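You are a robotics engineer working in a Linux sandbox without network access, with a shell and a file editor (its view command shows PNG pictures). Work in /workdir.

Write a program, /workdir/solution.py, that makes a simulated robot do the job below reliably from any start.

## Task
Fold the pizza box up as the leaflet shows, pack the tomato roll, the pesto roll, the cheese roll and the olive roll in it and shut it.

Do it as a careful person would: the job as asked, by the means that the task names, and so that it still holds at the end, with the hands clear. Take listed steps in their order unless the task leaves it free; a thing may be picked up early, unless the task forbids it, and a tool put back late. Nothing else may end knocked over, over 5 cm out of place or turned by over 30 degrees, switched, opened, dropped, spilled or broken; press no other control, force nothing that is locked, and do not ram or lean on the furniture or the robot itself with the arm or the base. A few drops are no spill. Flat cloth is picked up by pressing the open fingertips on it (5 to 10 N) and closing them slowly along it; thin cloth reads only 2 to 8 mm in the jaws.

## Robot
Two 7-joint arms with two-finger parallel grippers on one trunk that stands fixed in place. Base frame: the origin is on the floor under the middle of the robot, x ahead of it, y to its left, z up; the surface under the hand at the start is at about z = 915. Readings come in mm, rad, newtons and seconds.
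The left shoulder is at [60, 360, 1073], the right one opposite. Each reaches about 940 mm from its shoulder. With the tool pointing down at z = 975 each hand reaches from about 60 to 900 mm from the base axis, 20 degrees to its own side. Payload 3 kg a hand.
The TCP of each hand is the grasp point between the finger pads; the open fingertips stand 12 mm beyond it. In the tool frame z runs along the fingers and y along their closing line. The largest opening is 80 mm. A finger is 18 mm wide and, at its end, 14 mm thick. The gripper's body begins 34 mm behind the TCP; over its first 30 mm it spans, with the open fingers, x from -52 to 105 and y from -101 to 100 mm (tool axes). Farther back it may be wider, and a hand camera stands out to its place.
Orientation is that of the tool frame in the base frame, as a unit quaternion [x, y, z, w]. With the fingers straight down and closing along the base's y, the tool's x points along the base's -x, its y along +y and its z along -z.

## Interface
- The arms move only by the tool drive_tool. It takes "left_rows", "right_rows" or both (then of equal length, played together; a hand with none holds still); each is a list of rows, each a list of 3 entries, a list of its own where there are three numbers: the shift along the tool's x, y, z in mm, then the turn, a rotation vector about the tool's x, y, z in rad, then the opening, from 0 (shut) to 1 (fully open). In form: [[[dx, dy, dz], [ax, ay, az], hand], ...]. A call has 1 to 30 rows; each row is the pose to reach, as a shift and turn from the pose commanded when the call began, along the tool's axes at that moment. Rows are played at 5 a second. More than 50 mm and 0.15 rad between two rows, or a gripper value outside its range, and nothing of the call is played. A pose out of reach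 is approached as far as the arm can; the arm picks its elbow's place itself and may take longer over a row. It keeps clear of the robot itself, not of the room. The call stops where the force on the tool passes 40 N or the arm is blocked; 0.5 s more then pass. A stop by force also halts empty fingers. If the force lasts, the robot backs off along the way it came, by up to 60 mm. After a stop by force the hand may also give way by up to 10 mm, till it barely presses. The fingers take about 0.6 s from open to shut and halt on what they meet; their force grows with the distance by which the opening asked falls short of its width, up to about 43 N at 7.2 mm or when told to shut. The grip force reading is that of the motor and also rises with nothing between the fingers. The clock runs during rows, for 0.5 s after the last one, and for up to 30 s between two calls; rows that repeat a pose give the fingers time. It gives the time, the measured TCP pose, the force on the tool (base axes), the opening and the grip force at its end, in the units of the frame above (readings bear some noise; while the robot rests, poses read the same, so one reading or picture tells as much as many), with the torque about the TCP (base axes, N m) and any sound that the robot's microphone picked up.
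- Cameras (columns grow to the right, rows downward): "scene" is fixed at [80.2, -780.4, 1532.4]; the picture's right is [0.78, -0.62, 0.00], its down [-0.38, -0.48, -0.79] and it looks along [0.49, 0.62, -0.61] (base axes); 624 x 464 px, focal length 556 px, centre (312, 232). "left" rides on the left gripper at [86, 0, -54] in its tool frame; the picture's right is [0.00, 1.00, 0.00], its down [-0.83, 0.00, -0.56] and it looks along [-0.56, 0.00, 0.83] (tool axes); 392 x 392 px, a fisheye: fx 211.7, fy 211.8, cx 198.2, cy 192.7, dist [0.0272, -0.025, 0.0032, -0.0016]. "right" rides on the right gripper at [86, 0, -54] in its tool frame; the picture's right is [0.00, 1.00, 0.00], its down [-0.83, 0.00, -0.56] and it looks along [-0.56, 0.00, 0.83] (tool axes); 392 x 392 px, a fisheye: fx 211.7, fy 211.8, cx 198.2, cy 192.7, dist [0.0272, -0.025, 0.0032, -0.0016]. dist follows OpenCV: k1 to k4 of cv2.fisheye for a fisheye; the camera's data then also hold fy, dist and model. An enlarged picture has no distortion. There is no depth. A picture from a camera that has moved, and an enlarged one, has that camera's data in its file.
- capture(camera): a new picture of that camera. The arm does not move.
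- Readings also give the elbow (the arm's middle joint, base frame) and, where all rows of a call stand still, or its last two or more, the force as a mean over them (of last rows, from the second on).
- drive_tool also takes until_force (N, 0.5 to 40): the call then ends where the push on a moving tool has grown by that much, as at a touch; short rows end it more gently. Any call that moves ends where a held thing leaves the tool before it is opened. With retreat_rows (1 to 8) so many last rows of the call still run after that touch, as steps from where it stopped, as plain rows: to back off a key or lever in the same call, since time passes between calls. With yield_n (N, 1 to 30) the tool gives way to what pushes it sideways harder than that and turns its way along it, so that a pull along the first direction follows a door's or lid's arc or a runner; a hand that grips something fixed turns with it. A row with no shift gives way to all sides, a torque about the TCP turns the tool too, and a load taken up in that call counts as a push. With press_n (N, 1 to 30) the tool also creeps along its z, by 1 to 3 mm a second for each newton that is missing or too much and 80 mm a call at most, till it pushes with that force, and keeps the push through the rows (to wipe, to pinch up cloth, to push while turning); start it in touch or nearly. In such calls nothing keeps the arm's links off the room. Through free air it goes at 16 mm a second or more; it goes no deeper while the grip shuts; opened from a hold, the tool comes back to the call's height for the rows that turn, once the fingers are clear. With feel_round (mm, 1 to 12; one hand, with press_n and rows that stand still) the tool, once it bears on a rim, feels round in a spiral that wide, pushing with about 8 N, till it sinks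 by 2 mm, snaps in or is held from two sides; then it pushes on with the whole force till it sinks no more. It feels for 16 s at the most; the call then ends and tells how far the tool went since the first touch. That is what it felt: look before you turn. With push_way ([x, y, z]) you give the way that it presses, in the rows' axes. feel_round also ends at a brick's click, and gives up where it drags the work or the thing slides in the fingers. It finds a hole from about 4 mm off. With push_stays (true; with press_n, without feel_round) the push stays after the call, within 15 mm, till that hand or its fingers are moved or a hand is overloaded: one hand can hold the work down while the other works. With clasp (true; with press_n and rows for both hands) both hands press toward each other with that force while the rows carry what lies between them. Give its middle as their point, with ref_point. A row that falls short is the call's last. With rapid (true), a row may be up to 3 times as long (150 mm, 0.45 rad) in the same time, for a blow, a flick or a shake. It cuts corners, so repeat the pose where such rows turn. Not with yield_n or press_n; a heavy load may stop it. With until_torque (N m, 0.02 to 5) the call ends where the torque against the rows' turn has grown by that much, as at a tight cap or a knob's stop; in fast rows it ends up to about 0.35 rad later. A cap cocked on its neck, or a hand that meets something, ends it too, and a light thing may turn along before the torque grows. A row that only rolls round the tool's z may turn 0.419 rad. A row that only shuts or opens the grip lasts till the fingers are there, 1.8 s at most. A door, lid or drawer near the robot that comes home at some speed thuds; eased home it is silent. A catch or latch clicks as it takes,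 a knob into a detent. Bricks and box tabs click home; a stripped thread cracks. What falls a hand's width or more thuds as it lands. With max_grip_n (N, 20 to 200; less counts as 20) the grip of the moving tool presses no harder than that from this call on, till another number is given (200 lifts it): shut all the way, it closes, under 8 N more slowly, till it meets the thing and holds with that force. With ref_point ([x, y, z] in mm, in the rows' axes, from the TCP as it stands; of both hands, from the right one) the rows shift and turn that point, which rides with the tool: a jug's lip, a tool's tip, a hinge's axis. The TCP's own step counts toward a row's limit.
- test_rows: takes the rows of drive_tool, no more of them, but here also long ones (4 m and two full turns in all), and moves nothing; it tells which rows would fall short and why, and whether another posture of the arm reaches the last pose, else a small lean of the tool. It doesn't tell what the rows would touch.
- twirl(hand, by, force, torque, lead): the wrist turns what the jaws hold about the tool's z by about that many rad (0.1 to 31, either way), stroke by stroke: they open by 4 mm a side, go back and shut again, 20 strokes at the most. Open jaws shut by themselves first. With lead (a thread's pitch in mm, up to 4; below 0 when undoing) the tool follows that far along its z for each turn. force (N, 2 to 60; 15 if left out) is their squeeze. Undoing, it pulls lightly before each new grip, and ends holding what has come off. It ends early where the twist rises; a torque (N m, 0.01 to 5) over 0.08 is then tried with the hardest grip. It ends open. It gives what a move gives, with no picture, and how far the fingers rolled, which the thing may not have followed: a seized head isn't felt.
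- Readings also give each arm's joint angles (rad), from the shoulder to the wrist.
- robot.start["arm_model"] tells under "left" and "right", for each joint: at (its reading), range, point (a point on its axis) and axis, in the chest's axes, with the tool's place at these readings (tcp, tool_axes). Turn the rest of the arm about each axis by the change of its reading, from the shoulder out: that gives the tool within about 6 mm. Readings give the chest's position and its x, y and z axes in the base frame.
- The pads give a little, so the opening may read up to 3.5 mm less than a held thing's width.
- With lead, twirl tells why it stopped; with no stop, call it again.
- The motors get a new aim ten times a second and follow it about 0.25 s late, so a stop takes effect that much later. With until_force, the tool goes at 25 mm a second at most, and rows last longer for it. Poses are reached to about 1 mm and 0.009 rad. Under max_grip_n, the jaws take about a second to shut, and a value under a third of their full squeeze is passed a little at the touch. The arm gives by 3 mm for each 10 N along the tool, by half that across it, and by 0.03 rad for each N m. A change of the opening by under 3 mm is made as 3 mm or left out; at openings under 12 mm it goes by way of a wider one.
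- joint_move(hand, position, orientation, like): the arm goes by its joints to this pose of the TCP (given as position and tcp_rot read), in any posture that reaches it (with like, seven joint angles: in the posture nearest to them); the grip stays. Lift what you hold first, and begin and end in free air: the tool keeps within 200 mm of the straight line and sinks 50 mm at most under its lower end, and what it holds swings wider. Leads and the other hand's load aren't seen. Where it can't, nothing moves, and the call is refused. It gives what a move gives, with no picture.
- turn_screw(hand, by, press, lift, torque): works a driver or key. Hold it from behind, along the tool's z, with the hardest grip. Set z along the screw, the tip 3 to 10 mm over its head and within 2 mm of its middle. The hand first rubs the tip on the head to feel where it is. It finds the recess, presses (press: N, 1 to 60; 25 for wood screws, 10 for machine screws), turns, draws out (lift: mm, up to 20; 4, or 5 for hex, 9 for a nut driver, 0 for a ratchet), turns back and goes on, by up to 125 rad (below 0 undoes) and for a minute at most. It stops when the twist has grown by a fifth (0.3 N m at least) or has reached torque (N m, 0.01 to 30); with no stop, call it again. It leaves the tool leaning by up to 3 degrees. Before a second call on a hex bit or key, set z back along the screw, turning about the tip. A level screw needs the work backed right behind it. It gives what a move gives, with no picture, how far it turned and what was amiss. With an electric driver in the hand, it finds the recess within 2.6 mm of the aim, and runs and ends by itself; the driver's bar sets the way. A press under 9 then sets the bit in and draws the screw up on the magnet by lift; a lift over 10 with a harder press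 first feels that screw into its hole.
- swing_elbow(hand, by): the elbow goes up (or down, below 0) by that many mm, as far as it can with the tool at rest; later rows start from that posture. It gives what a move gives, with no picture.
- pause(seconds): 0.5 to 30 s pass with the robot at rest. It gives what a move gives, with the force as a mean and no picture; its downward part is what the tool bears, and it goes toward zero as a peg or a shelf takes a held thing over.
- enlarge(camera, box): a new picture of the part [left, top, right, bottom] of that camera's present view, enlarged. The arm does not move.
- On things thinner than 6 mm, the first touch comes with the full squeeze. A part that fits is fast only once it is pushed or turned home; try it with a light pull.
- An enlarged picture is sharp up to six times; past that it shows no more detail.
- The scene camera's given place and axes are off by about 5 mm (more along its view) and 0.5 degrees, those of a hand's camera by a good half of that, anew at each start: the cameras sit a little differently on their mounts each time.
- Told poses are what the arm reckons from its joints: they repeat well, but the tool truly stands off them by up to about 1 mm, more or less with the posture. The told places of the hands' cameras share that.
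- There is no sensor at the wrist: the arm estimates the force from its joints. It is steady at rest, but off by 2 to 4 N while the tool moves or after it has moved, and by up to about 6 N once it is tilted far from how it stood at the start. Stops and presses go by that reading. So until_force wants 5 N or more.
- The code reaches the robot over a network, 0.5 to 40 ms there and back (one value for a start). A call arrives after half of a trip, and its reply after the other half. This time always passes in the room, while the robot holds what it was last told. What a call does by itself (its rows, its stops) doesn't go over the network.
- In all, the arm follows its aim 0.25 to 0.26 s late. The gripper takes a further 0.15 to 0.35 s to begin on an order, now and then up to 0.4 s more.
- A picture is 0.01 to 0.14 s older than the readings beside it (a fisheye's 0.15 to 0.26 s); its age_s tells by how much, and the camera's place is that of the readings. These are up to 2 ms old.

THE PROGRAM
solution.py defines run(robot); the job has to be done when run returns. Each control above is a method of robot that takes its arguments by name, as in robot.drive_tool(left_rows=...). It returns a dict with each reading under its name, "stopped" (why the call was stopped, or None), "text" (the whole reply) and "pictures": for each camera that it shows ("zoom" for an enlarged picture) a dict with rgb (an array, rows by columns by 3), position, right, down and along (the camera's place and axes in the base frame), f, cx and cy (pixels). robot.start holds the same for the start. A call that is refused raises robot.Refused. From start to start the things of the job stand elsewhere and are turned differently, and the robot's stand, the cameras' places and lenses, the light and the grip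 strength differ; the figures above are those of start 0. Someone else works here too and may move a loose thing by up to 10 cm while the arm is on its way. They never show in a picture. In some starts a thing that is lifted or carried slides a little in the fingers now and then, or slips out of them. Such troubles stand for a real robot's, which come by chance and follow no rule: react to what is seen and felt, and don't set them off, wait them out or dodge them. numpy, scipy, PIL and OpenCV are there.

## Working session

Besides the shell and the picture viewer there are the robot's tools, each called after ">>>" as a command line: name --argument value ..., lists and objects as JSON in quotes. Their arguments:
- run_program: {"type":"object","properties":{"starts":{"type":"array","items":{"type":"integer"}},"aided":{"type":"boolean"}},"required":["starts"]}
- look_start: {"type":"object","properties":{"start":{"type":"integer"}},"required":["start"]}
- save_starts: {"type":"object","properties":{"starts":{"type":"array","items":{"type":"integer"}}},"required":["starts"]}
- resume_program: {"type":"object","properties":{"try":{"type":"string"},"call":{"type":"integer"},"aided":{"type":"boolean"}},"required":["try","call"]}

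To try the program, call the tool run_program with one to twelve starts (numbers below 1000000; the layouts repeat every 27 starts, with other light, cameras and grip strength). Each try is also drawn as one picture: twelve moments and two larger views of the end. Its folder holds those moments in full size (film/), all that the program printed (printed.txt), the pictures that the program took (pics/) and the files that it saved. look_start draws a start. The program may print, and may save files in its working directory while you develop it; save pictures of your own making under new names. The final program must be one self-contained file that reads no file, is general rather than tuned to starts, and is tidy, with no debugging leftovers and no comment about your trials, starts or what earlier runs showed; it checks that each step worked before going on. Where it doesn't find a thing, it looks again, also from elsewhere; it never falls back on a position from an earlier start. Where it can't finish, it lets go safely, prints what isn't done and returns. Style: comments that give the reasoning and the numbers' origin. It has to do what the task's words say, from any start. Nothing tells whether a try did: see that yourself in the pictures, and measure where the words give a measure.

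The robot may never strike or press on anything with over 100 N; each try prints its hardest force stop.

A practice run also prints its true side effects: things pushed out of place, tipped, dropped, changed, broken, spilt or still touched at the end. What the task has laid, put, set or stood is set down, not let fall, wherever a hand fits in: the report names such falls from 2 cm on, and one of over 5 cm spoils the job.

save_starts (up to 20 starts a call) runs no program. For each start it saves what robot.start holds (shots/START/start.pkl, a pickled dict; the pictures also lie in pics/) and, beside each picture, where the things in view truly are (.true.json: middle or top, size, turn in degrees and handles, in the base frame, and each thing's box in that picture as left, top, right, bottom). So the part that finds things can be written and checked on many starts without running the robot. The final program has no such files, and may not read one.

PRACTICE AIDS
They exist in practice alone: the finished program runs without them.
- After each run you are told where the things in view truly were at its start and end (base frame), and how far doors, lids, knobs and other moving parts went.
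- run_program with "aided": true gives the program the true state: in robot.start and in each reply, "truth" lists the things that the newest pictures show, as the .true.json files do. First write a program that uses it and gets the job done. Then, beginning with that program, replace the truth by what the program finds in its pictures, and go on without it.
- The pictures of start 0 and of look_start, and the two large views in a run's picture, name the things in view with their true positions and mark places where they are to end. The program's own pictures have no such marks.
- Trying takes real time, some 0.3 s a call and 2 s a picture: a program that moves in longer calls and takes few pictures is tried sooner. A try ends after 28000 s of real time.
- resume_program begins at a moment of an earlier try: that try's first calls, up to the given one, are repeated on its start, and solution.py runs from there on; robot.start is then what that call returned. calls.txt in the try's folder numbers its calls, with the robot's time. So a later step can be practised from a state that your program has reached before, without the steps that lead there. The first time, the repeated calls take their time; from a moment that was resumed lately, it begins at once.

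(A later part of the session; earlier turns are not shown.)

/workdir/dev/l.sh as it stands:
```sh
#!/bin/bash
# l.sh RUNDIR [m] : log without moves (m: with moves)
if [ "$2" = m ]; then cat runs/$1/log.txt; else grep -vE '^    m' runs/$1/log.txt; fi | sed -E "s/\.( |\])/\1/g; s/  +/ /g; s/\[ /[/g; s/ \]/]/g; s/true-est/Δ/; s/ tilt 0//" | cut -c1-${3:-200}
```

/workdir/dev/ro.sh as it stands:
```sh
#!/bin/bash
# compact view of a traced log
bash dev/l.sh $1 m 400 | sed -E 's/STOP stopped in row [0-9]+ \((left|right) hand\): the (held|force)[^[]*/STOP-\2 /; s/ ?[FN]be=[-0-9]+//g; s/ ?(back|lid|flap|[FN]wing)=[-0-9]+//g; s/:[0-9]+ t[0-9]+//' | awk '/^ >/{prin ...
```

```bash
cd /workdir; bash dev/ro.sh 058_start1 10 | grep -v "withdraw\|rest\|let_go" | sed -E 's/ (Nfe|Nside)=[0-9]+//g; s/ (roll_over|seat_tabs) L//' | head -40
```

```text
 m143 set_near_side R [88.2 60.8 28.3] e [0.3 0.4 -0.5] F [0.3 2.7 2] w 2.6 g 31.2 
 m144 [29.5 -133.4 93.5] e [-0.5 -0.4 0.5] F [-0.5 -1.8 0.4] w 48.9 g 0.1  > front=82 inner=7 Ffe=87 top=8
 m146 [28.8 -80.6 56.7] e [-1.2 -1.1 0.8] F [-1.5 -5.2 2.9] w 50.4 g 0.0  > front=91 inner=12 Ffe=110 Fside=85 top=73
 m148 [29.3 -76.3 54.2] e [-0.7 -0.3 1.9] F [-0.4 -3.6 2.7] w 44.2 g 0.1  > front=91 inner=12 Ffe=109 Fside=87 top=76
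 m150 [29.7 -74.9 50.5] e [-0.3 0.1 2.8] F [1.4 -2.3 4.7] w 44.2 g 0.1  > front=91 inner=12 Ffe=106 Fside=88 top=82
 m152 [29.4 -73.2 44.7] e [-0.6 1.1 1.7] F [1.2 -0.6 5] w 41.1 g 0.1  > front=90 inner=12 Ffe=102 Fside=91 top=89
 m154 [29.1 -73.1 41.2] e [-0.9 0.9 2.9] F [0.8 -0.4 5.2] w 41.1 g 0.0  > front=90 inner=14 Ffe=99 Fside=92 top=93
 m156 [29.3 -73.1 38.9] e [-0.7 0.8 6] F [-2 -1 9.7] w 39.5 g 4.6  > front=90 inner=18 Ffe=98 Fside=92 top=92
 m158 [30 -73.7 29.5] e [-0 0.6 2.5] F [0.1 -0.3 3.3] w 38.2 g 0.9  > front=90 inner=30 Ffe=91 Fside=90 top=96
 m160 [29.8 -73.8 23.7] e [-0.2 1.2 2.7] F [-0.4 -1.1 -0.3] w 36.9 g 4.2 STOP-held  > front=90 inner=36 Ffe=90 Fside=90 top=97
 m162 [30.4 -76 18.3] e [0.4 0.4 3.1] F [-0.8 0 2.5] w 33.5 g 2.3 STOP-held  > front=90 inner=44 Ffe=90 Fside=90 top=97
 m164 [29.3 -77.9 11.3] e [-0.7 0.3 1.8] F [0.5 0.2 6] w 30.2 g 2.2  > front=90 inner=54 Ffe=90 Fside=90 top=98
 m166 [29.5 -81.5 10.1] e [-0.5 0.5 0.6] F [-0.3 0.7 3] w 25.0 g 10.9  > front=89 inner=62 Ffe=90 Fside=90 top=96
 m168 [29.3 -82.5 11] e [-0.7 1.5 1.5] F [-1.2 1.7 3.4] w 22.6 g 17.8  > front=89 inner=70 Ffe=90 Fside=89 top=91
 m170 [29.5 -88.8 11.7] e [-0.5 -0.3 2.2] F [-2.9 1.8 6.3] w 9.1 g 18.6  > front=90 inner=109 Ffe=90 Fside=88 top=72
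 m172 [29.5 -89.1 11.8] e [-0.5 -0.6 2.3] F [-0.8 1.5 0] w 12.2 g 0.0  > front=90 inner=102 Ffe=90 Fside=89 top=77
 M174 [28.9 -87.1 4.4] e [-1.1 1.4 -5.1] F [0.7 -2.1 19.3] w 12.2 g 0.0 ['heard: click, click'] > front=90 inner=90 Ffe=90 Fside=89 top=89
 m176 [28.7 -88.2 4.4] e [-1.3 0.3 5] F [0.4 -2.3 19.4] w 9.1 g 21.1  > front=90 inner=90 Ffe=90 Fside=89 top=90
 m178 [28.8 -88.3 4.9] e [-1.2 0.2 5.5] F [-0.5 -0.3 1.5] w 32.2 g 0.0  > front=89 inner=89 Ffe=90 Fside=89 top=90
 m180 [29.5 -89.6 73.3] e [-0.5 -1.1 -6.7] F [-0.9 -1.1 0.5] w 32.2 g 0.0  > front=89 inner=89 Ffe=90 Fside=89 top=90
 m182 look L [0.2 -143.9 157.6] e [-0.2 -0.1 -6.4] F [0.4 0.8 0.7] w 79.6 g 0.2 
 #183 fit ok [678.1 -196.4 179.9] share 0.73 doubt 0.5 front:87/89.4 top:81/90.2 inner:99/89.0 Δ u 1.1 v -1.4 yaw 0.1 | front=89 inner=89 Fside=89 top=90
 end t 291.7 front=89 inner=89 Fside=89 top=90
```

```bash
cd /workdir; ls; wc -l src/*
```

```text
bak
dev
geo.py
pics
runs
shots
solution.py
src
start0
  152 src/a_model.py
  234 src/b_vision.py
   63 src/c_things.py
  138 src/d_arms.py
  200 src/e_poses.py
  807 src/f_job.py
 1594 total
```

```bash
cd /workdir; cat src/f_job.py
```

```text
# ------------------------------------------------------------------------------- the job

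NEAR_SIDE, FAR_SIDE = ("side", NEAR), ("side", FAR)
OTHER = {"left": "right", "right": "left"}
TRIES = 4    # of each step
# Wall cabinets hang from 530 mm up, with handles 245 mm behind the counter's edge.  The wrist ends
# 300 mm above the fingertips, so these stay under HEADROOM unless they are within FORECOURT.
HEADROOM, FORECOURT = 215, 165
# Viewpoints: the hand, its camera's u and v, its height and its heading.  Each shows the panel
# in work against the counter and keeps clear of the hand that holds the box.
OVER_BLANK = ("right", 70, 120, 270, 0)
OVER_FAR_SIDE = ("right", 0, 110, 225, 30)
OVER_NEAR_SIDE = ("right", 80, 170, 225, 0)
OVER_FRONT = ("left", 50, -170, 230, -30)
OVER_BACK = ("right", 60, 200, 250, 30)
OVER_LID = ("right", 70, 240, 260, 20)
OVER_RAISED_LID = ("right", 120, 180, 340, 0)
OVER_INSIDE = ("right", 60, 20, 280, 0)


class Job:
    def __init__(self, robot):
        self.robot, self.arms = robot, Arms(robot)
        self.troubles = (Trouble, robot.Refused)
        self.cameras = {hand: Camera.of(robot.start["pictures"][hand]) for hand in SHOULDERS}
        # The box's frame.  Till it is seen, this only centres the search.
        self.box = Frame(*self.arms.aim["right"].tip[:2], 180).moved(-80, 0)
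        self.angles = {}       # its creases, as far as they are known
        self.unsure = {}       # those that the next look has to measure
        self.counter = None    # a frame on the counter's edge
        self.room = {}         # v in that frame where the free counter ends, at FRONT and BACK
        self.holder = None     # the hand that holds the box
        self.level = None      # while it tips the box, its pose from before
        self.packed = []       # the spots of the rolls that lie well in the box
        self.astray = []       # and of those that lie elsewhere in it

    def move(self, **orders):
        return self.arms.move(self.box, **orders)

    def at(self, hand):
        return self.arms.pose(hand, self.box)

    # -- looking

    def depth(self, u, v):
        """How far a spot lies behind the counter's edge."""
        return -self.counter.from_room(self.box.to_room([u, v, 0]))[0]

    def within_room(self, hand, pose):
        """That pose, or the nearest one that the arm reaches and the cabinets allow."""
        if pose.tip[2] > HEADROOM and self.counter:
            pose = pose.shifted(max(0, self.depth(*pose.tip[:2]) - FORECOURT))
        elif pose.tip[2] > HEADROOM:
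            pose = pose.shifted(z=HEADROOM - pose.tip[2])
        while stretch(hand, self.box, pose) > STRETCH[1] - 5:
            pose = pose.shifted(*10 * unit(self.box.from_room(SHOULDERS[hand]) - pose.tip)[:2])
        return pose

    def overlook(self, hand, u, v, height=270, heading=0):
        """A pose with the camera over (u, v), from where it sees 18 degrees back and 48 ahead."""
        tip = np.array([u, v, height]) - down(heading) @ CAMERA
        return self.within_room(hand, Pose(tip, down(heading), OPEN))

    def rest(self, hand):
        """Out of the other hand's way.  From any heading that the hand has had, the short way
        round to this one stays within the wrist's range."""
        v, heading = (400, 30) if hand == "right" else (-500, -30)
        pose = self.within_room(hand, Pose(np.array([70, v, 264]), down(heading), OPEN))
        self.move(**{hand: [pose]}, may_stop=SHORT)

    def look(self, hand, pose):
        """A picture from there, once the arm has settled: pictures are a quarter second old."""
        self.move(**{hand: [pose]}, hold=2, may_stop=SHORT)
        self.arms.settle(hand)
        return View(self.robot.capture(camera=hand)["pictures"][hand], self.cameras[hand])

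    def expect(self, name, angle, otherwise=None):
        """A crease is about to be worked; the next look tells what has come of it."""
        self.unsure[name] = otherwise or self.angles.get(name, 0)
        self.angles[name] = angle

    def fit(self, view, anywhere=False):
        """Take the box's place and its unsure creases from a view, if it shows them well."""
        ears = [name for name in self.unsure if name[0] == "ear"]
        others = {name: angle for name, angle in self.unsure.items() if name not in ears}
        fit = match_box(view, self.box, self.angles, others)
        if anywhere or fit.share < 0.75:    # it may have been moved
            reach, yaws = (320, span(-176, 180, 4)) if anywhere else (120, span(-32, 32, 4))
            guess = search_box(view, self.box, self.angles, reach, yaws)
            fit = max(fit, match_box(view, guess, self.angles, others), key=lambda f: f.share)
        # A holding hand and the box's own shade hide up to two fifths of the contour.
        if fit.share < 0.5 or fit.doubt > (2.5 if view.mount.any() else 8):
            return False
        self.box, self.angles, self.unsure = fit.frame, fit.angles, {}
        self.angles.update({ear: gauge_ear(view, self.box, self.angles, ear) for ear in ears})
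        return True

    def locate(self, hand, u, v, height, heading):
        """Find the box from that viewpoint, or else from higher up or farther out."""
        for du, dz, anywhere in (0, 0, False), (-30, 40, False), (60, 60, True):
            view = self.look(hand, self.overlook(hand, u + du, v, height + dz, heading))
            if self.fit(view, anywhere):
                return view
        raise Trouble("the box doesn't show in the shape and place that it should have")

    def stands(self, name, least, viewpoint):
        """Whether a look shows that crease at this angle or more."""
        self.locate(*viewpoint)
        return self.angles.get(name, 0) >= least

    def calibrate(self, hand, viewpoints):
        """The camera sits some 3 mm off its told place, which is more than the folds allow.
        Views of the flat blank with the hand turned between them tell the two apart."""
        views = [self.locate(hand, *viewpoint) for viewpoint in viewpoints]
        fit = fit_box(views, self.box, {}, calibrate=True)
        if fit.share < 0.8 or fit.doubt > 1.5 or np.any(np.abs(fit.mount) > 5 * MOUNT_ERROR):
            raise Trouble(f"the {hand} camera's views of the blank don't agree")
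        self.cameras[hand].mount[:], self.box = fit.mount, fit.frame
        return views

    def survey(self):
        """Find the blank and the counter's edge."""
        def views():
            for hand in "right", "left":
                yield View(self.robot.start["pictures"][hand], self.cameras[hand])
            for u, v in (120, 0), (120, 200), (0, 100), (120, -150):
                yield self.look("right", self.overlook("right", u, v, 280))

        self.move(right=[self.within_room("right", self.at("right"))])
        if not any(self.fit(view, anywhere=True) for view in views()):
            raise Trouble("no flat pizza box is to be seen")
        if abs(wrap(self.box.yaw - 180)) > 60:
            raise Trouble("the blank doesn't lie with its lid to the right")
        self.calibrate("right", [(70, 30, 280, -10), (0, 170, 280, 80), (90, 130, 280, 0)])
        for u in 130, 220, 310, 60:
            self.counter = find_counter(self.look("right", self.overlook("right", u, 60)), self.box)
            if self.counter:
                return
        raise Trouble("the counter's edge isn't to be seen")

    def measure_room(self):
        """How far the counter is free beyond the blank's two ends."""
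        views = {BACK: self.look("right", self.overlook("right", 30, 350)),
                 FRONT: self.calibrate("left", [(70, -90, 250, 15), (20, -170, 250, -70)])[0]}
        for way, end in (BACK, 365), (FRONT, -207):
            start = self.counter.from_room(self.box.to_room([0, end, 0]))[1]
            self.room[way] = free_run(views[way], self.counter, start, way)

    # -- bringing the blank to the counter's edge

    def drag_blank(self, u, v):
        """Press on the base and draw it along by (u, v) in the counter's axes.  The fingers
        creep by a third, which is allowed for up to 25 mm."""
        way = self.box.axes.T @ self.counter.axes @ [u, v, 0]
        goal = self.box.moved(*way[:2])
        way *= 1 + min(0.4, 25 / np.linalg.norm(way))
        press = Pose(np.array([0, 20, 4]) - 0.2 * way, down(), OPEN)
        self.move(right=[press.shifted(z=50), press.shifted(z=7)], step=30)
        self.move(right=[press], step=3)
        self.move(right=[press], hold=4, press_n=10, push_stays=True)
        self.move(right=[press.shifted(*way)], step=10, press_n=10)
        self.move(right=[press.shifted(*way).shifted(z=50)])
        self.box = goal

    def square_blank(self, skew):
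        """A pressed blank won't turn, so two fingertips push back the end that is nearer the
        robot.  It then turns about a point on the other side of its centre of weight, at
        158 mm (its radius of gyration) squared over the push's arm."""
        edge, v, gap = (WING + FLAP, 240, 56) if skew < 0 else (134, -78, 66)
        pivot = np.array([0, BALANCE - 158 ** 2 / (v - BALANCE), 0])
        push = Pose([edge + HALF, v, 0.7], down(), gap)
        self.move(right=[push.shifted(10, z=60), push.shifted(10, z=10)], step=30)
        self.move(right=[push.shifted(10)], step=3)
        self.move(right=[push.turned(Z, -a, pivot) for a in span(0, skew, 2)], step=7)
        end = push.turned(Z, -skew, pivot)
        self.move(right=[end.shifted(5, z=3), end.shifted(5, z=60)], step=30)
        self.box = self.box.moved(0, pivot[1], -skew).moved(0, -pivot[1])

    def overhang(self):
        """How far the near crease stands out over the drop, where the left hand is to grip."""
        return -self.depth(SIDE, -65)

    def bring_to_edge(self):
        """A flat card can't be pinched off the counter, so its near side has to overhang: with
        the crease 10 mm out.  A skew blank stays farther in till it is turned."""
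        along = self.counter.from_room(self.box.to_room([0, BALANCE, 0]))[1]
        for _ in range(12):
            view = self.locate(*OVER_BLANK)
            if self.counter.from_room(view.place()[0])[0] < 5:    # else the counter's front shows
                self.counter = find_counter(view, self.box) or self.counter
            skew = wrap(self.box.yaw - self.counter.yaw)
            square = abs(skew) < 3.5
            u, v, _ = self.counter.from_room(self.box.to_room([0, BALANCE, 0]))
            u, v = 10 - (self.overhang() if square else u + SIDE + 1.2 * abs(skew)), along - v
            if np.hypot(u, v / 2) > (6 if square else 45):
                self.drag_blank(u, v)
            elif not square:
                self.square_blank(skew)
            else:
                return
        raise Trouble("the blank hasn't come to the counter's edge")

    # -- holding the box and moving it about

    def grasp(self, hand, pose, layers):
        """Shut the fingers and check that so many layers of card are between them.  Jaws that
        stick on the way are opened a little and shut once more."""
        for _ in range(2):
            self.move(**{hand: [pose.opened(0)]}, hold=3, may_stop=GAVE_WAY)
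            width = self.arms.width(hand)
            if -2 < width - 2 * MID * layers < 2.5:
                return
            self.move(**{hand: [pose.opened(max(12, width + 10))]}, hold=1)
        raise Trouble(f"the {hand} hand has shut to {width} mm on {layers} layers of card")

    def let_go(self):
        """A side that is held upright springs out by 20 degrees and would take the box along
        unless the hand opens wide."""
        hand, self.holder, self.level = self.holder, None, None
        if hand:
            springs = 40 < self.angles.get(NEAR_SIDE, 0) < 85
            grip = self.at(hand).opened(56 if springs else 34)
            self.move(**{hand: [grip]}, hold=3)
            self.move(**{hand: [grip.shifted(*-60 * grip.axes[:, 2])]})
            if springs:
                self.expect(NEAR_SIDE, 56)

    def take_overhang(self, press):
        """The left hand takes the overhanging near side by its faces.  The right one presses
        the blank down at `press`, so that the closing fingers can't shove it, and stays there."""
        def way(slant):
            grip = side_grip("left", self.angles.get(NEAR_SIDE, 0), -65, slant, 28)
            high = Pose([180, -200, 200], side_grip("left", 45, 0, slant, 0).axes, 28)
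            return [high, grip.shifted(*-56 * grip.axes[:, 2]), grip]

        def will_do(slant):    # with 4 degrees to spare, for squaring the box afterwards
            left = way(slant) + way(slant - 4)[2:] + way(slant + 4)[2:]
            return self.arms.reach(self.box, left=[*left, lifted(left[2], 50, 50)],
                                   right=[passing] * 3 + [press] * 3)

        self.rest("left")
        self.bring_to_edge()
        # Square to the edge, the forearm would have to be where the trunk is, the more so the
        # farther right the box lies; too slanted, the wrist is at its end.
        passing = Pose([-40, 110, 150], down(90), 0)
        slants = np.clip((-20 - self.box.y) / 14, 6, 24) + np.array([0, -4, 4, -8, 8, 12])
        slant = next(filter(will_do, slants), slants[0])
        self.move(left=way(slant)[:2])
        self.locate(*OVER_BLANK)
        if abs(self.overhang() - 10) > 9:
            raise Trouble("the blank has been moved")
        self.move(right=[passing, press.shifted(z=50), press.shifted(z=9)])
        self.move(right=[press], step=4)
        self.move(right=[press], hold=3, press_n=20, push_stays=True)
        self.move(left=way(slant)[1:], step=15)
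        self.grasp("left", way(slant)[2], 1)
        self.holder = "left"

    def stop_pressing(self):
        self.move(right=[self.at("right").shifted(z=55), Pose([-40, 110, 170], down(90), OPEN)])

    def hold_overhang(self):
        if not self.holder:
            self.take_overhang(Pose([-40, 200, 6], down(180), 0))
            self.stop_pressing()

    def hold_near_side(self, hand, v, slant):
        """The shutting fingers stand the folded side up at 80 degrees."""
        if self.holder == hand and abs(self.at(hand).tip[1] - v) < 20:
            return
        changing = self.holder == hand
        self.let_go()
        if not changing:
            self.locate(*(OVER_FRONT if hand == "right" else OVER_NEAR_SIDE))
        grip = side_grip(hand, 80, v, slant, 66)
        low = grip.shifted(z=-5)
        self.move(**{hand: [grip.shifted(*-60 * grip.axes[:, 2])]})
        self.move(**{hand: [low]}, step=20)
        self.move(**{hand: [low.opened(gap) for gap in span(56, 14, 6)]})
        self.grasp(hand, low, 1)
        self.move(**{hand: [grip.opened(0).shifted(z=3)]})    # the rising side has lifted the pads
        self.holder, self.angles[NEAR_SIDE] = hand, 80
        self.unsure.pop(NEAR_SIDE, None)

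    def hold_front_wall(self):
        if self.holder != "left":
            self.move(left=[front_grip(32, 75)], hold=2)
< truncated lines 288-518 >
...id(45)
        self.expect("back", 34)
        self.move(left=self.tipped(15), right=[start.shifted(z=90), start], step=30)
        self.move(right=[behind_lid(21)], step=10)
        self.move(left=self.tipped(0), hold=1)
        self.move(right=[behind_lid(a) for a in span(27, 98.5, 6.5)], hold=12)
        self.move(right=[behind_lid(a) for a in span(91, 45, 6.6)]
                  + [end.shifted(v=30), end.shifted(v=60, z=100)])

    def set_box_down(self):
        """Where the left hand reaches into it, if it can, and both have room to shut it."""
        self.hold_front_wall()
        self.slide(145, 480, OVER_RAISED_LID, left=[front_stop(), *map(over_place, PLACES)],
                   right=[behind_lid(21), behind_lid(80), lid_pinch(11)], depths=(60, 160))
        self.let_go()
        self.count_packed()

    # -- the rolls

    def count_packed(self):
        self.rest("left")
        view = self.locate(*OVER_INSIDE)
        rolls = find_rolls(view, self.box, (0, 0), 70)
        self.packed = [roll.spot for roll in rolls if is_packed(roll.spot)]
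        self.astray = [roll.spot for roll in rolls if not is_packed(roll.spot)]
        return len(self.packed)

    def loose_rolls(self):
        """The rolls that are still to pack, in the task's order.  They lie where the free counter
        ends; one that was moved or has fallen is looked for all the way to the box."""
        wanted, rolls = [*FILLINGS.values()][len(self.packed):], []
        u, v, _ = self.box.from_room(self.counter.to_room([-120, self.room[FRONT] - 100, 0]))
        for hand, around, heading in (("left", (u, v), 0), ("left", (u, v / 2), -20),
                                      ("left", (u, v - 120), -50), ("right", (0, -40), 0)):
            self.rest(OTHER[hand])
            eye = around + 70 * ray(heading)
            view = self.look(hand, self.overlook(hand, *eye, 280, heading))
            for roll in find_rolls(view, self.box, around, 200):
                if not is_packed(roll.spot) and all(
                        np.linalg.norm(roll.spot - other.spot) > ROLL for other in rolls):
                    rolls.append(roll)
            if len(rolls) >= len(wanted):
                break
        if not rolls:
            raise Trouble("no loose roll is to be seen")
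        _, order = linear_sum_assignment([[np.linalg.norm(roll.hue - hue) for roll in rolls]
                                          for hue in wanted])
        return [rolls[i].spot for i in order]

    def roll_grip(self, spot, others):
        """The fingers close along the counter where they have room to.  Far in on the counter,
        the hand leans forward, clear of whatever stands at the back."""
        heading = max(span(-97.5, 60, 7.5),
                      key=lambda h: min(6, finger_room(spot, h, others)) - abs(h) / 45)
        return heading, np.clip((self.depth(*spot) - 160) / 4, 0, 14)

    def pack_roll(self):
        """Pack the next roll, on the place that leaves the rest within reach too."""
        def effort(hand, spot, place):
            poses = [over_roll(spot, *self.roll_grip(spot, [])), over_place(place)]
            return (hand == "right") + strain(hand, self.box, poses)

        spots = self.astray or self.loose_rolls()
        free = [p for p in PLACES if not any(np.all(p * spot > 0) for spot in self.packed)]
        _, places = linear_sum_assignment([[min(effort(hand, spot, place) for hand in SHOULDERS)
                                            for place in free] for spot in spots])
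        spot, place = spots[0], free[places[0]]
        hand = min(SHOULDERS, key=lambda h: effort(h, spot, place))
        self.rest(OTHER[hand])
        source = self.pick_roll(hand, spot, spots[1:] + self.packed)
        try:
            self.carry_roll(hand, source, over_place(place))
        except Trouble:
            if self.arms.squeeze(hand) > 1:
                self.carry_roll(hand, self.at(hand), source)
            raise

    def pick_roll(self, hand, spot, others):
        """A last look from close up, as someone may have moved it or its neighbours."""
        heading, lean = self.roll_grip(spot, others)
        self.move(**{hand: [over_roll(spot, heading, lean).shifted(z=170)]})
        view = self.look(hand, over_roll(spot, heading, lean).shifted(z=90))
        spots = sorted((roll.spot for roll in find_rolls(view, self.box, spot, 90)),
                       key=lambda found: np.linalg.norm(found - spot))
        if not spots or np.linalg.norm(spots[0] - spot) > 15:
            raise Trouble("the roll is no longer where it was")
        if finger_room(spots[0], heading, spots[1:]) < 1.5:
            raise Trouble("the fingers have no room beside the roll")
        grip = over_roll(spots[0], heading, lean)
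        self.move(**{hand: [grip.shifted(z=30)]}, step=20)
        self.move(**{hand: [grip]}, step=5, until_force=8)
        # Jaws that come to rest 0.8 mm short of their order squeeze with 15 N.  Asked to close by
        # 2.2 mm they close by 3, so in such steps they stay ahead of the order despite the roll.
        gap = 2 * ROLL + 1
        for _ in range(6):
            self.move(**{hand: [grip.opened(gap)]}, hold=2, may_stop=GAVE_WAY)
            if self.arms.width(hand) < ROLL_HELD:
                return grip
            gap = self.arms.width(hand) - 2.2
        raise Trouble("the fingers don't close on the roll")

    def carry_roll(self, hand, source, target):
        """No higher than the other rolls and the walls call for, in case it slips."""
        def carried(part):
            spot = (source.tip + part * (target.tip - source.tip))[:2]
            height = np.interp(np.abs(spot).max(), [135, 165], [68, 42])
            return Pose(np.r_[spot, height], source.axes, held.gap)

        held = target.opened(self.arms.width(hand) + 0.5)    # too small a change to be made
        way = [carried(part) for part in span(0, 1, 0.1)]
        self.move(**{hand: way[:1]}, step=15)
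        if self.arms.squeeze(hand) < 1:
            raise Trouble("the fingers have come up empty")
        self.move(**{hand: [*way, way[-1]._replace(axes=target.axes), held.shifted(z=22)]}, step=30)
        self.move(**{hand: [held]}, step=5, until_force=8, may_stop=TOUCHED)
        if self.at(hand).tip[2] > held.tip[2] + 12:
            raise Trouble("something lies where the roll is to go")
        free = self.at(hand).opened(2 * ROLL + 7)
        self.move(**{hand: [free]}, hold=3)
        self.move(**{hand: [free.shifted(z=90)]})

    # -- shutting

    def bend_lid(self):
        """Raise the lid, and bend its own crease by 52 degrees with the fingertips low on it, where
        they can't tip the box.  It then stands upright and leaves a hand room behind it."""
        def low(wall_angle, slope):
            return edges_on(on_lid(wall_angle, slope, 70), -40)

        self.move(right=[behind_lid(a) for a in span(21, 79.5, 6.5)], step=25)
        self.move(right=[edges_on((131, 176), -40), low(80, 100), low(90, 90)], step=15)
        self.move(right=[low(90, slope) for slope in span(83, 38, 7.5)], step=10, hold=12)
        self.move(right=[low(90, slope) for slope in span(45, 90, 15)]
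                  + [low(70, 110), low(70, 110).shifted(v=110)], step=20)

    def lower_lid(self):
        """One finger brings the lid down to 17 degrees; the other ends behind the back wall."""
        def pushing(wall_angle, slope, distance):
            return in_file(on_lid(wall_angle, slope, distance), behind=FINGER)

        def sinking(slope):
            rise = np.tan(np.radians(slope))
            return in_file(np.array([26.7, 51 + 64.8 * rise + max(0, 13 * rise - 7.5)]))

        way = [pushing(a, 155 - a, 64) for a in span(45, 90, 7.5)]
        self.move(right=[way[0].shifted(v=70), way[0]])
        self.move(right=way, step=15)
        self.move(right=[pushing(90, slope, 70) for slope in span(59, 41, 6)] + [sinking(35)],
                  step=8)
        self.move(right=[sinking(slope) for slope in (29, 23, 19)] + [lid_pinch(17)], step=5)

    def tuck_flap(self):
        """The left fingertips push the flap behind the front wall, follow it down till it has
        entered, and press the lid home."""
        def on_flap(slope, angle):
            return edges_on(on_lid(90, slope, LID) - MID * frontward(slope + 90)
                            + 15 * frontward(angle - 90) + MID * frontward(angle), 45)

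        self.move(left=[edges_on((-118, 48), 60), edges_on((-118, 95), 50),
                        edges_on((-98, 100), 45)], step=25)
        self.move(left=[on_flap(17, a) for a in span(58, -5, 7)], step=3, hold=1)
        slopes = span(16, 10.6, 0.9)
        self.move(left=[on_flap(slope, -5) for slope in slopes],
                  right=[lid_pinch(slope) for slope in slopes], hold=1)
        self.move(left=[on_flap(10.6, -5).shifted(v=-20, z=2)], step=5)
        self.move(left=[edges_on(point, 55) for point in ((-105, 115), (-62, 115), (-62, 104))],
                  step=20)
        self.move(left=[edges_on((-62, 63), 55)], step=5, until_force=14, may_stop=TOUCHED, hold=10)
        off = lid_pinch(11).shifted(v=15, z=5)
        self.move(left=[edges_on((-62, 90), 55), edges_on((-150, 200), 55)],
                  right=[off, off.shifted(z=200)])

    def shut(self):
        self.expect("back", self.angles["back"])
        self.locate(*OVER_RAISED_LID)
        straight, start = self.angles.get("lid", 0) < 15, behind_lid(21).shifted(v=20)
        self.move(right=[start.shifted(z=150), start] if straight else [start.shifted(z=150)])
        self.move(left=[Pose([0, -130, 150], turn(X, 30) @ down(45), OPEN),
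                        edges_on((-115, 100), 60), edges_on((-110, 46), 60)])
        self.move(left=[front_stop()], step=8)
        self.expect("lid", 92, otherwise=50)
        self.expect("back", 88, otherwise=50)
        if straight:
            self.bend_lid()
        self.lower_lid()
        self.tuck_flap()

    def is_shut(self):
        """A lid whose flap hasn't entered springs open.  From the side, a gap shows best."""
        self.locate("right", 130, 40, 260, 0)
        return self.angles["back"] + self.angles.get("lid", 0) >= 172

    # -- the order of work, and what to do when a step fails

    def steps(self):
        """Title, action and check of each step.  The least angles are two thirds to five sixths
        of what the card keeps; with less, the step after wouldn't work."""
        def crease(name, least, viewpoint):
            return partial(self.stands, name, least, viewpoint)

        def ear(s, t, viewpoint):
            return partial(self.fold_ear, s, t), crease(("ear", s, t), 45, viewpoint)

        def back_ear(s):
            return partial(self.pinch_back_ear, s), crease(("ear", s, BACK), 78, OVER_BACK)

        def on_the_lid(name, least):
            return partial(self.fold_on_lid, name), crease(name, least, OVER_LID)

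        return [
            ("find the blank", self.survey, None),
            ("draw the blank to the counter's edge", self.bring_to_edge, None),
            ("measure the free counter", self.measure_room, None),
            ("start the far side", self.start_far_side, crease(FAR_SIDE, 5, OVER_FAR_SIDE)),
            ("fold up the far side", self.fold_far_side, crease(FAR_SIDE, 65, OVER_FAR_SIDE)),
            ("fold in the far front ear", *ear(FAR, FRONT, OVER_FAR_SIDE)),
            ("fold in the far back ear", *ear(FAR, BACK, OVER_FAR_SIDE)),
            ("fold up the near side", self.fold_near_side, crease(NEAR_SIDE, 45, OVER_NEAR_SIDE)),
            ("fold in the near back ear", *ear(NEAR, BACK, OVER_NEAR_SIDE)),
            ("fold in the near front ear", *ear(NEAR, FRONT, OVER_FRONT)),
            ("start the front wall", self.start_front_wall, crease("front", 14, OVER_FRONT)),
            ("roll the front wall over", self.roll_over, crease("front", 75, OVER_FRONT)),
            ("square the near back ear", *back_ear(NEAR)),
            ("square the far back ear", *back_ear(FAR)),
            ("raise the back wall", self.raise_back_wall, crease("back", 20, OVER_RAISED_LID)),
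            ("fold in the far wing", *on_the_lid(("wing", FAR), 75)),
            ("fold in the near wing", *on_the_lid(("wing", NEAR), 75)),
            ("fold in the flap", *on_the_lid("flap", 40)),
            ("raise the lid", self.raise_lid, crease("back", 24, OVER_RAISED_LID)),
            ("set the box down", self.set_box_down, None),
            *[(f"pack the {filling} roll", self.pack_roll, lambda n=n: self.count_packed() > n)
              for n, filling in enumerate(FILLINGS)],
            ("shut the lid", self.shut, self.is_shut),
        ]

    def withdraw(self, hand):
        """Open, draw back along the fingers, rise and go aside, as far as each of these can go."""
        pose = self.at(hand).opened(min(OPEN, self.arms.width(hand) + 16))
        back = pose.shifted(*-50 * pose.axes[:, 2] * (pose.tip[2] < HEADROOM - 50))
        for way in [pose] * 4, [back], [back.shifted(z=max(0, HEADROOM - back.tip[2]))]:
            with suppress(*self.troubles):
                self.move(**{hand: way}, step=25)
        if self.counter:
            with suppress(*self.troubles):
                self.rest(hand)

    def back_off(self):
        """Clear the working hand, set the box level and let go of it."""
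        last = self.holder or "left"
        self.withdraw(OTHER[last])
        with suppress(*self.troubles):
            if self.holder and self.level:
                self.move(**{last: [self.level]}, step=20)
        with suppress(*self.troubles):
            self.let_go()
        self.withdraw(last)
        if NEAR_SIDE in self.angles and "inner" not in self.angles:
            self.expect(NEAR_SIDE, self.angles[NEAR_SIDE])

    def attempt(self, title, action, check):
        """Do a step till its check passes.  A step without one raises Trouble if it fails.  After
        trouble, the check also finds the box anew, and the step takes the hold that it needs."""
        for _ in range(TRIES):
            try:
                action()
                self.level = None
                if not check or check():
                    return
                print(f"{title}: the look shows it undone")
            except self.troubles as trouble:
                print(f"{title}: {trouble}")
                self.back_off()
                if check and check():
                    return
                if not check and self.counter:
                    self.locate(*OVER_INSIDE)
        raise Trouble(f"it has failed {TRIES} times")


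def run(robot):
    job = Job(robot)
    steps = job.steps()
    for done, step in enumerate(steps):
        try:
            job.attempt(*step)
        except job.troubles as trouble:
            job.back_off()
            print(f"Gave up, as {trouble}.  Not done:", "; ".join(s[0] for s in steps[done:]))
            return
    print("The box is folded, packed and shut.")
```

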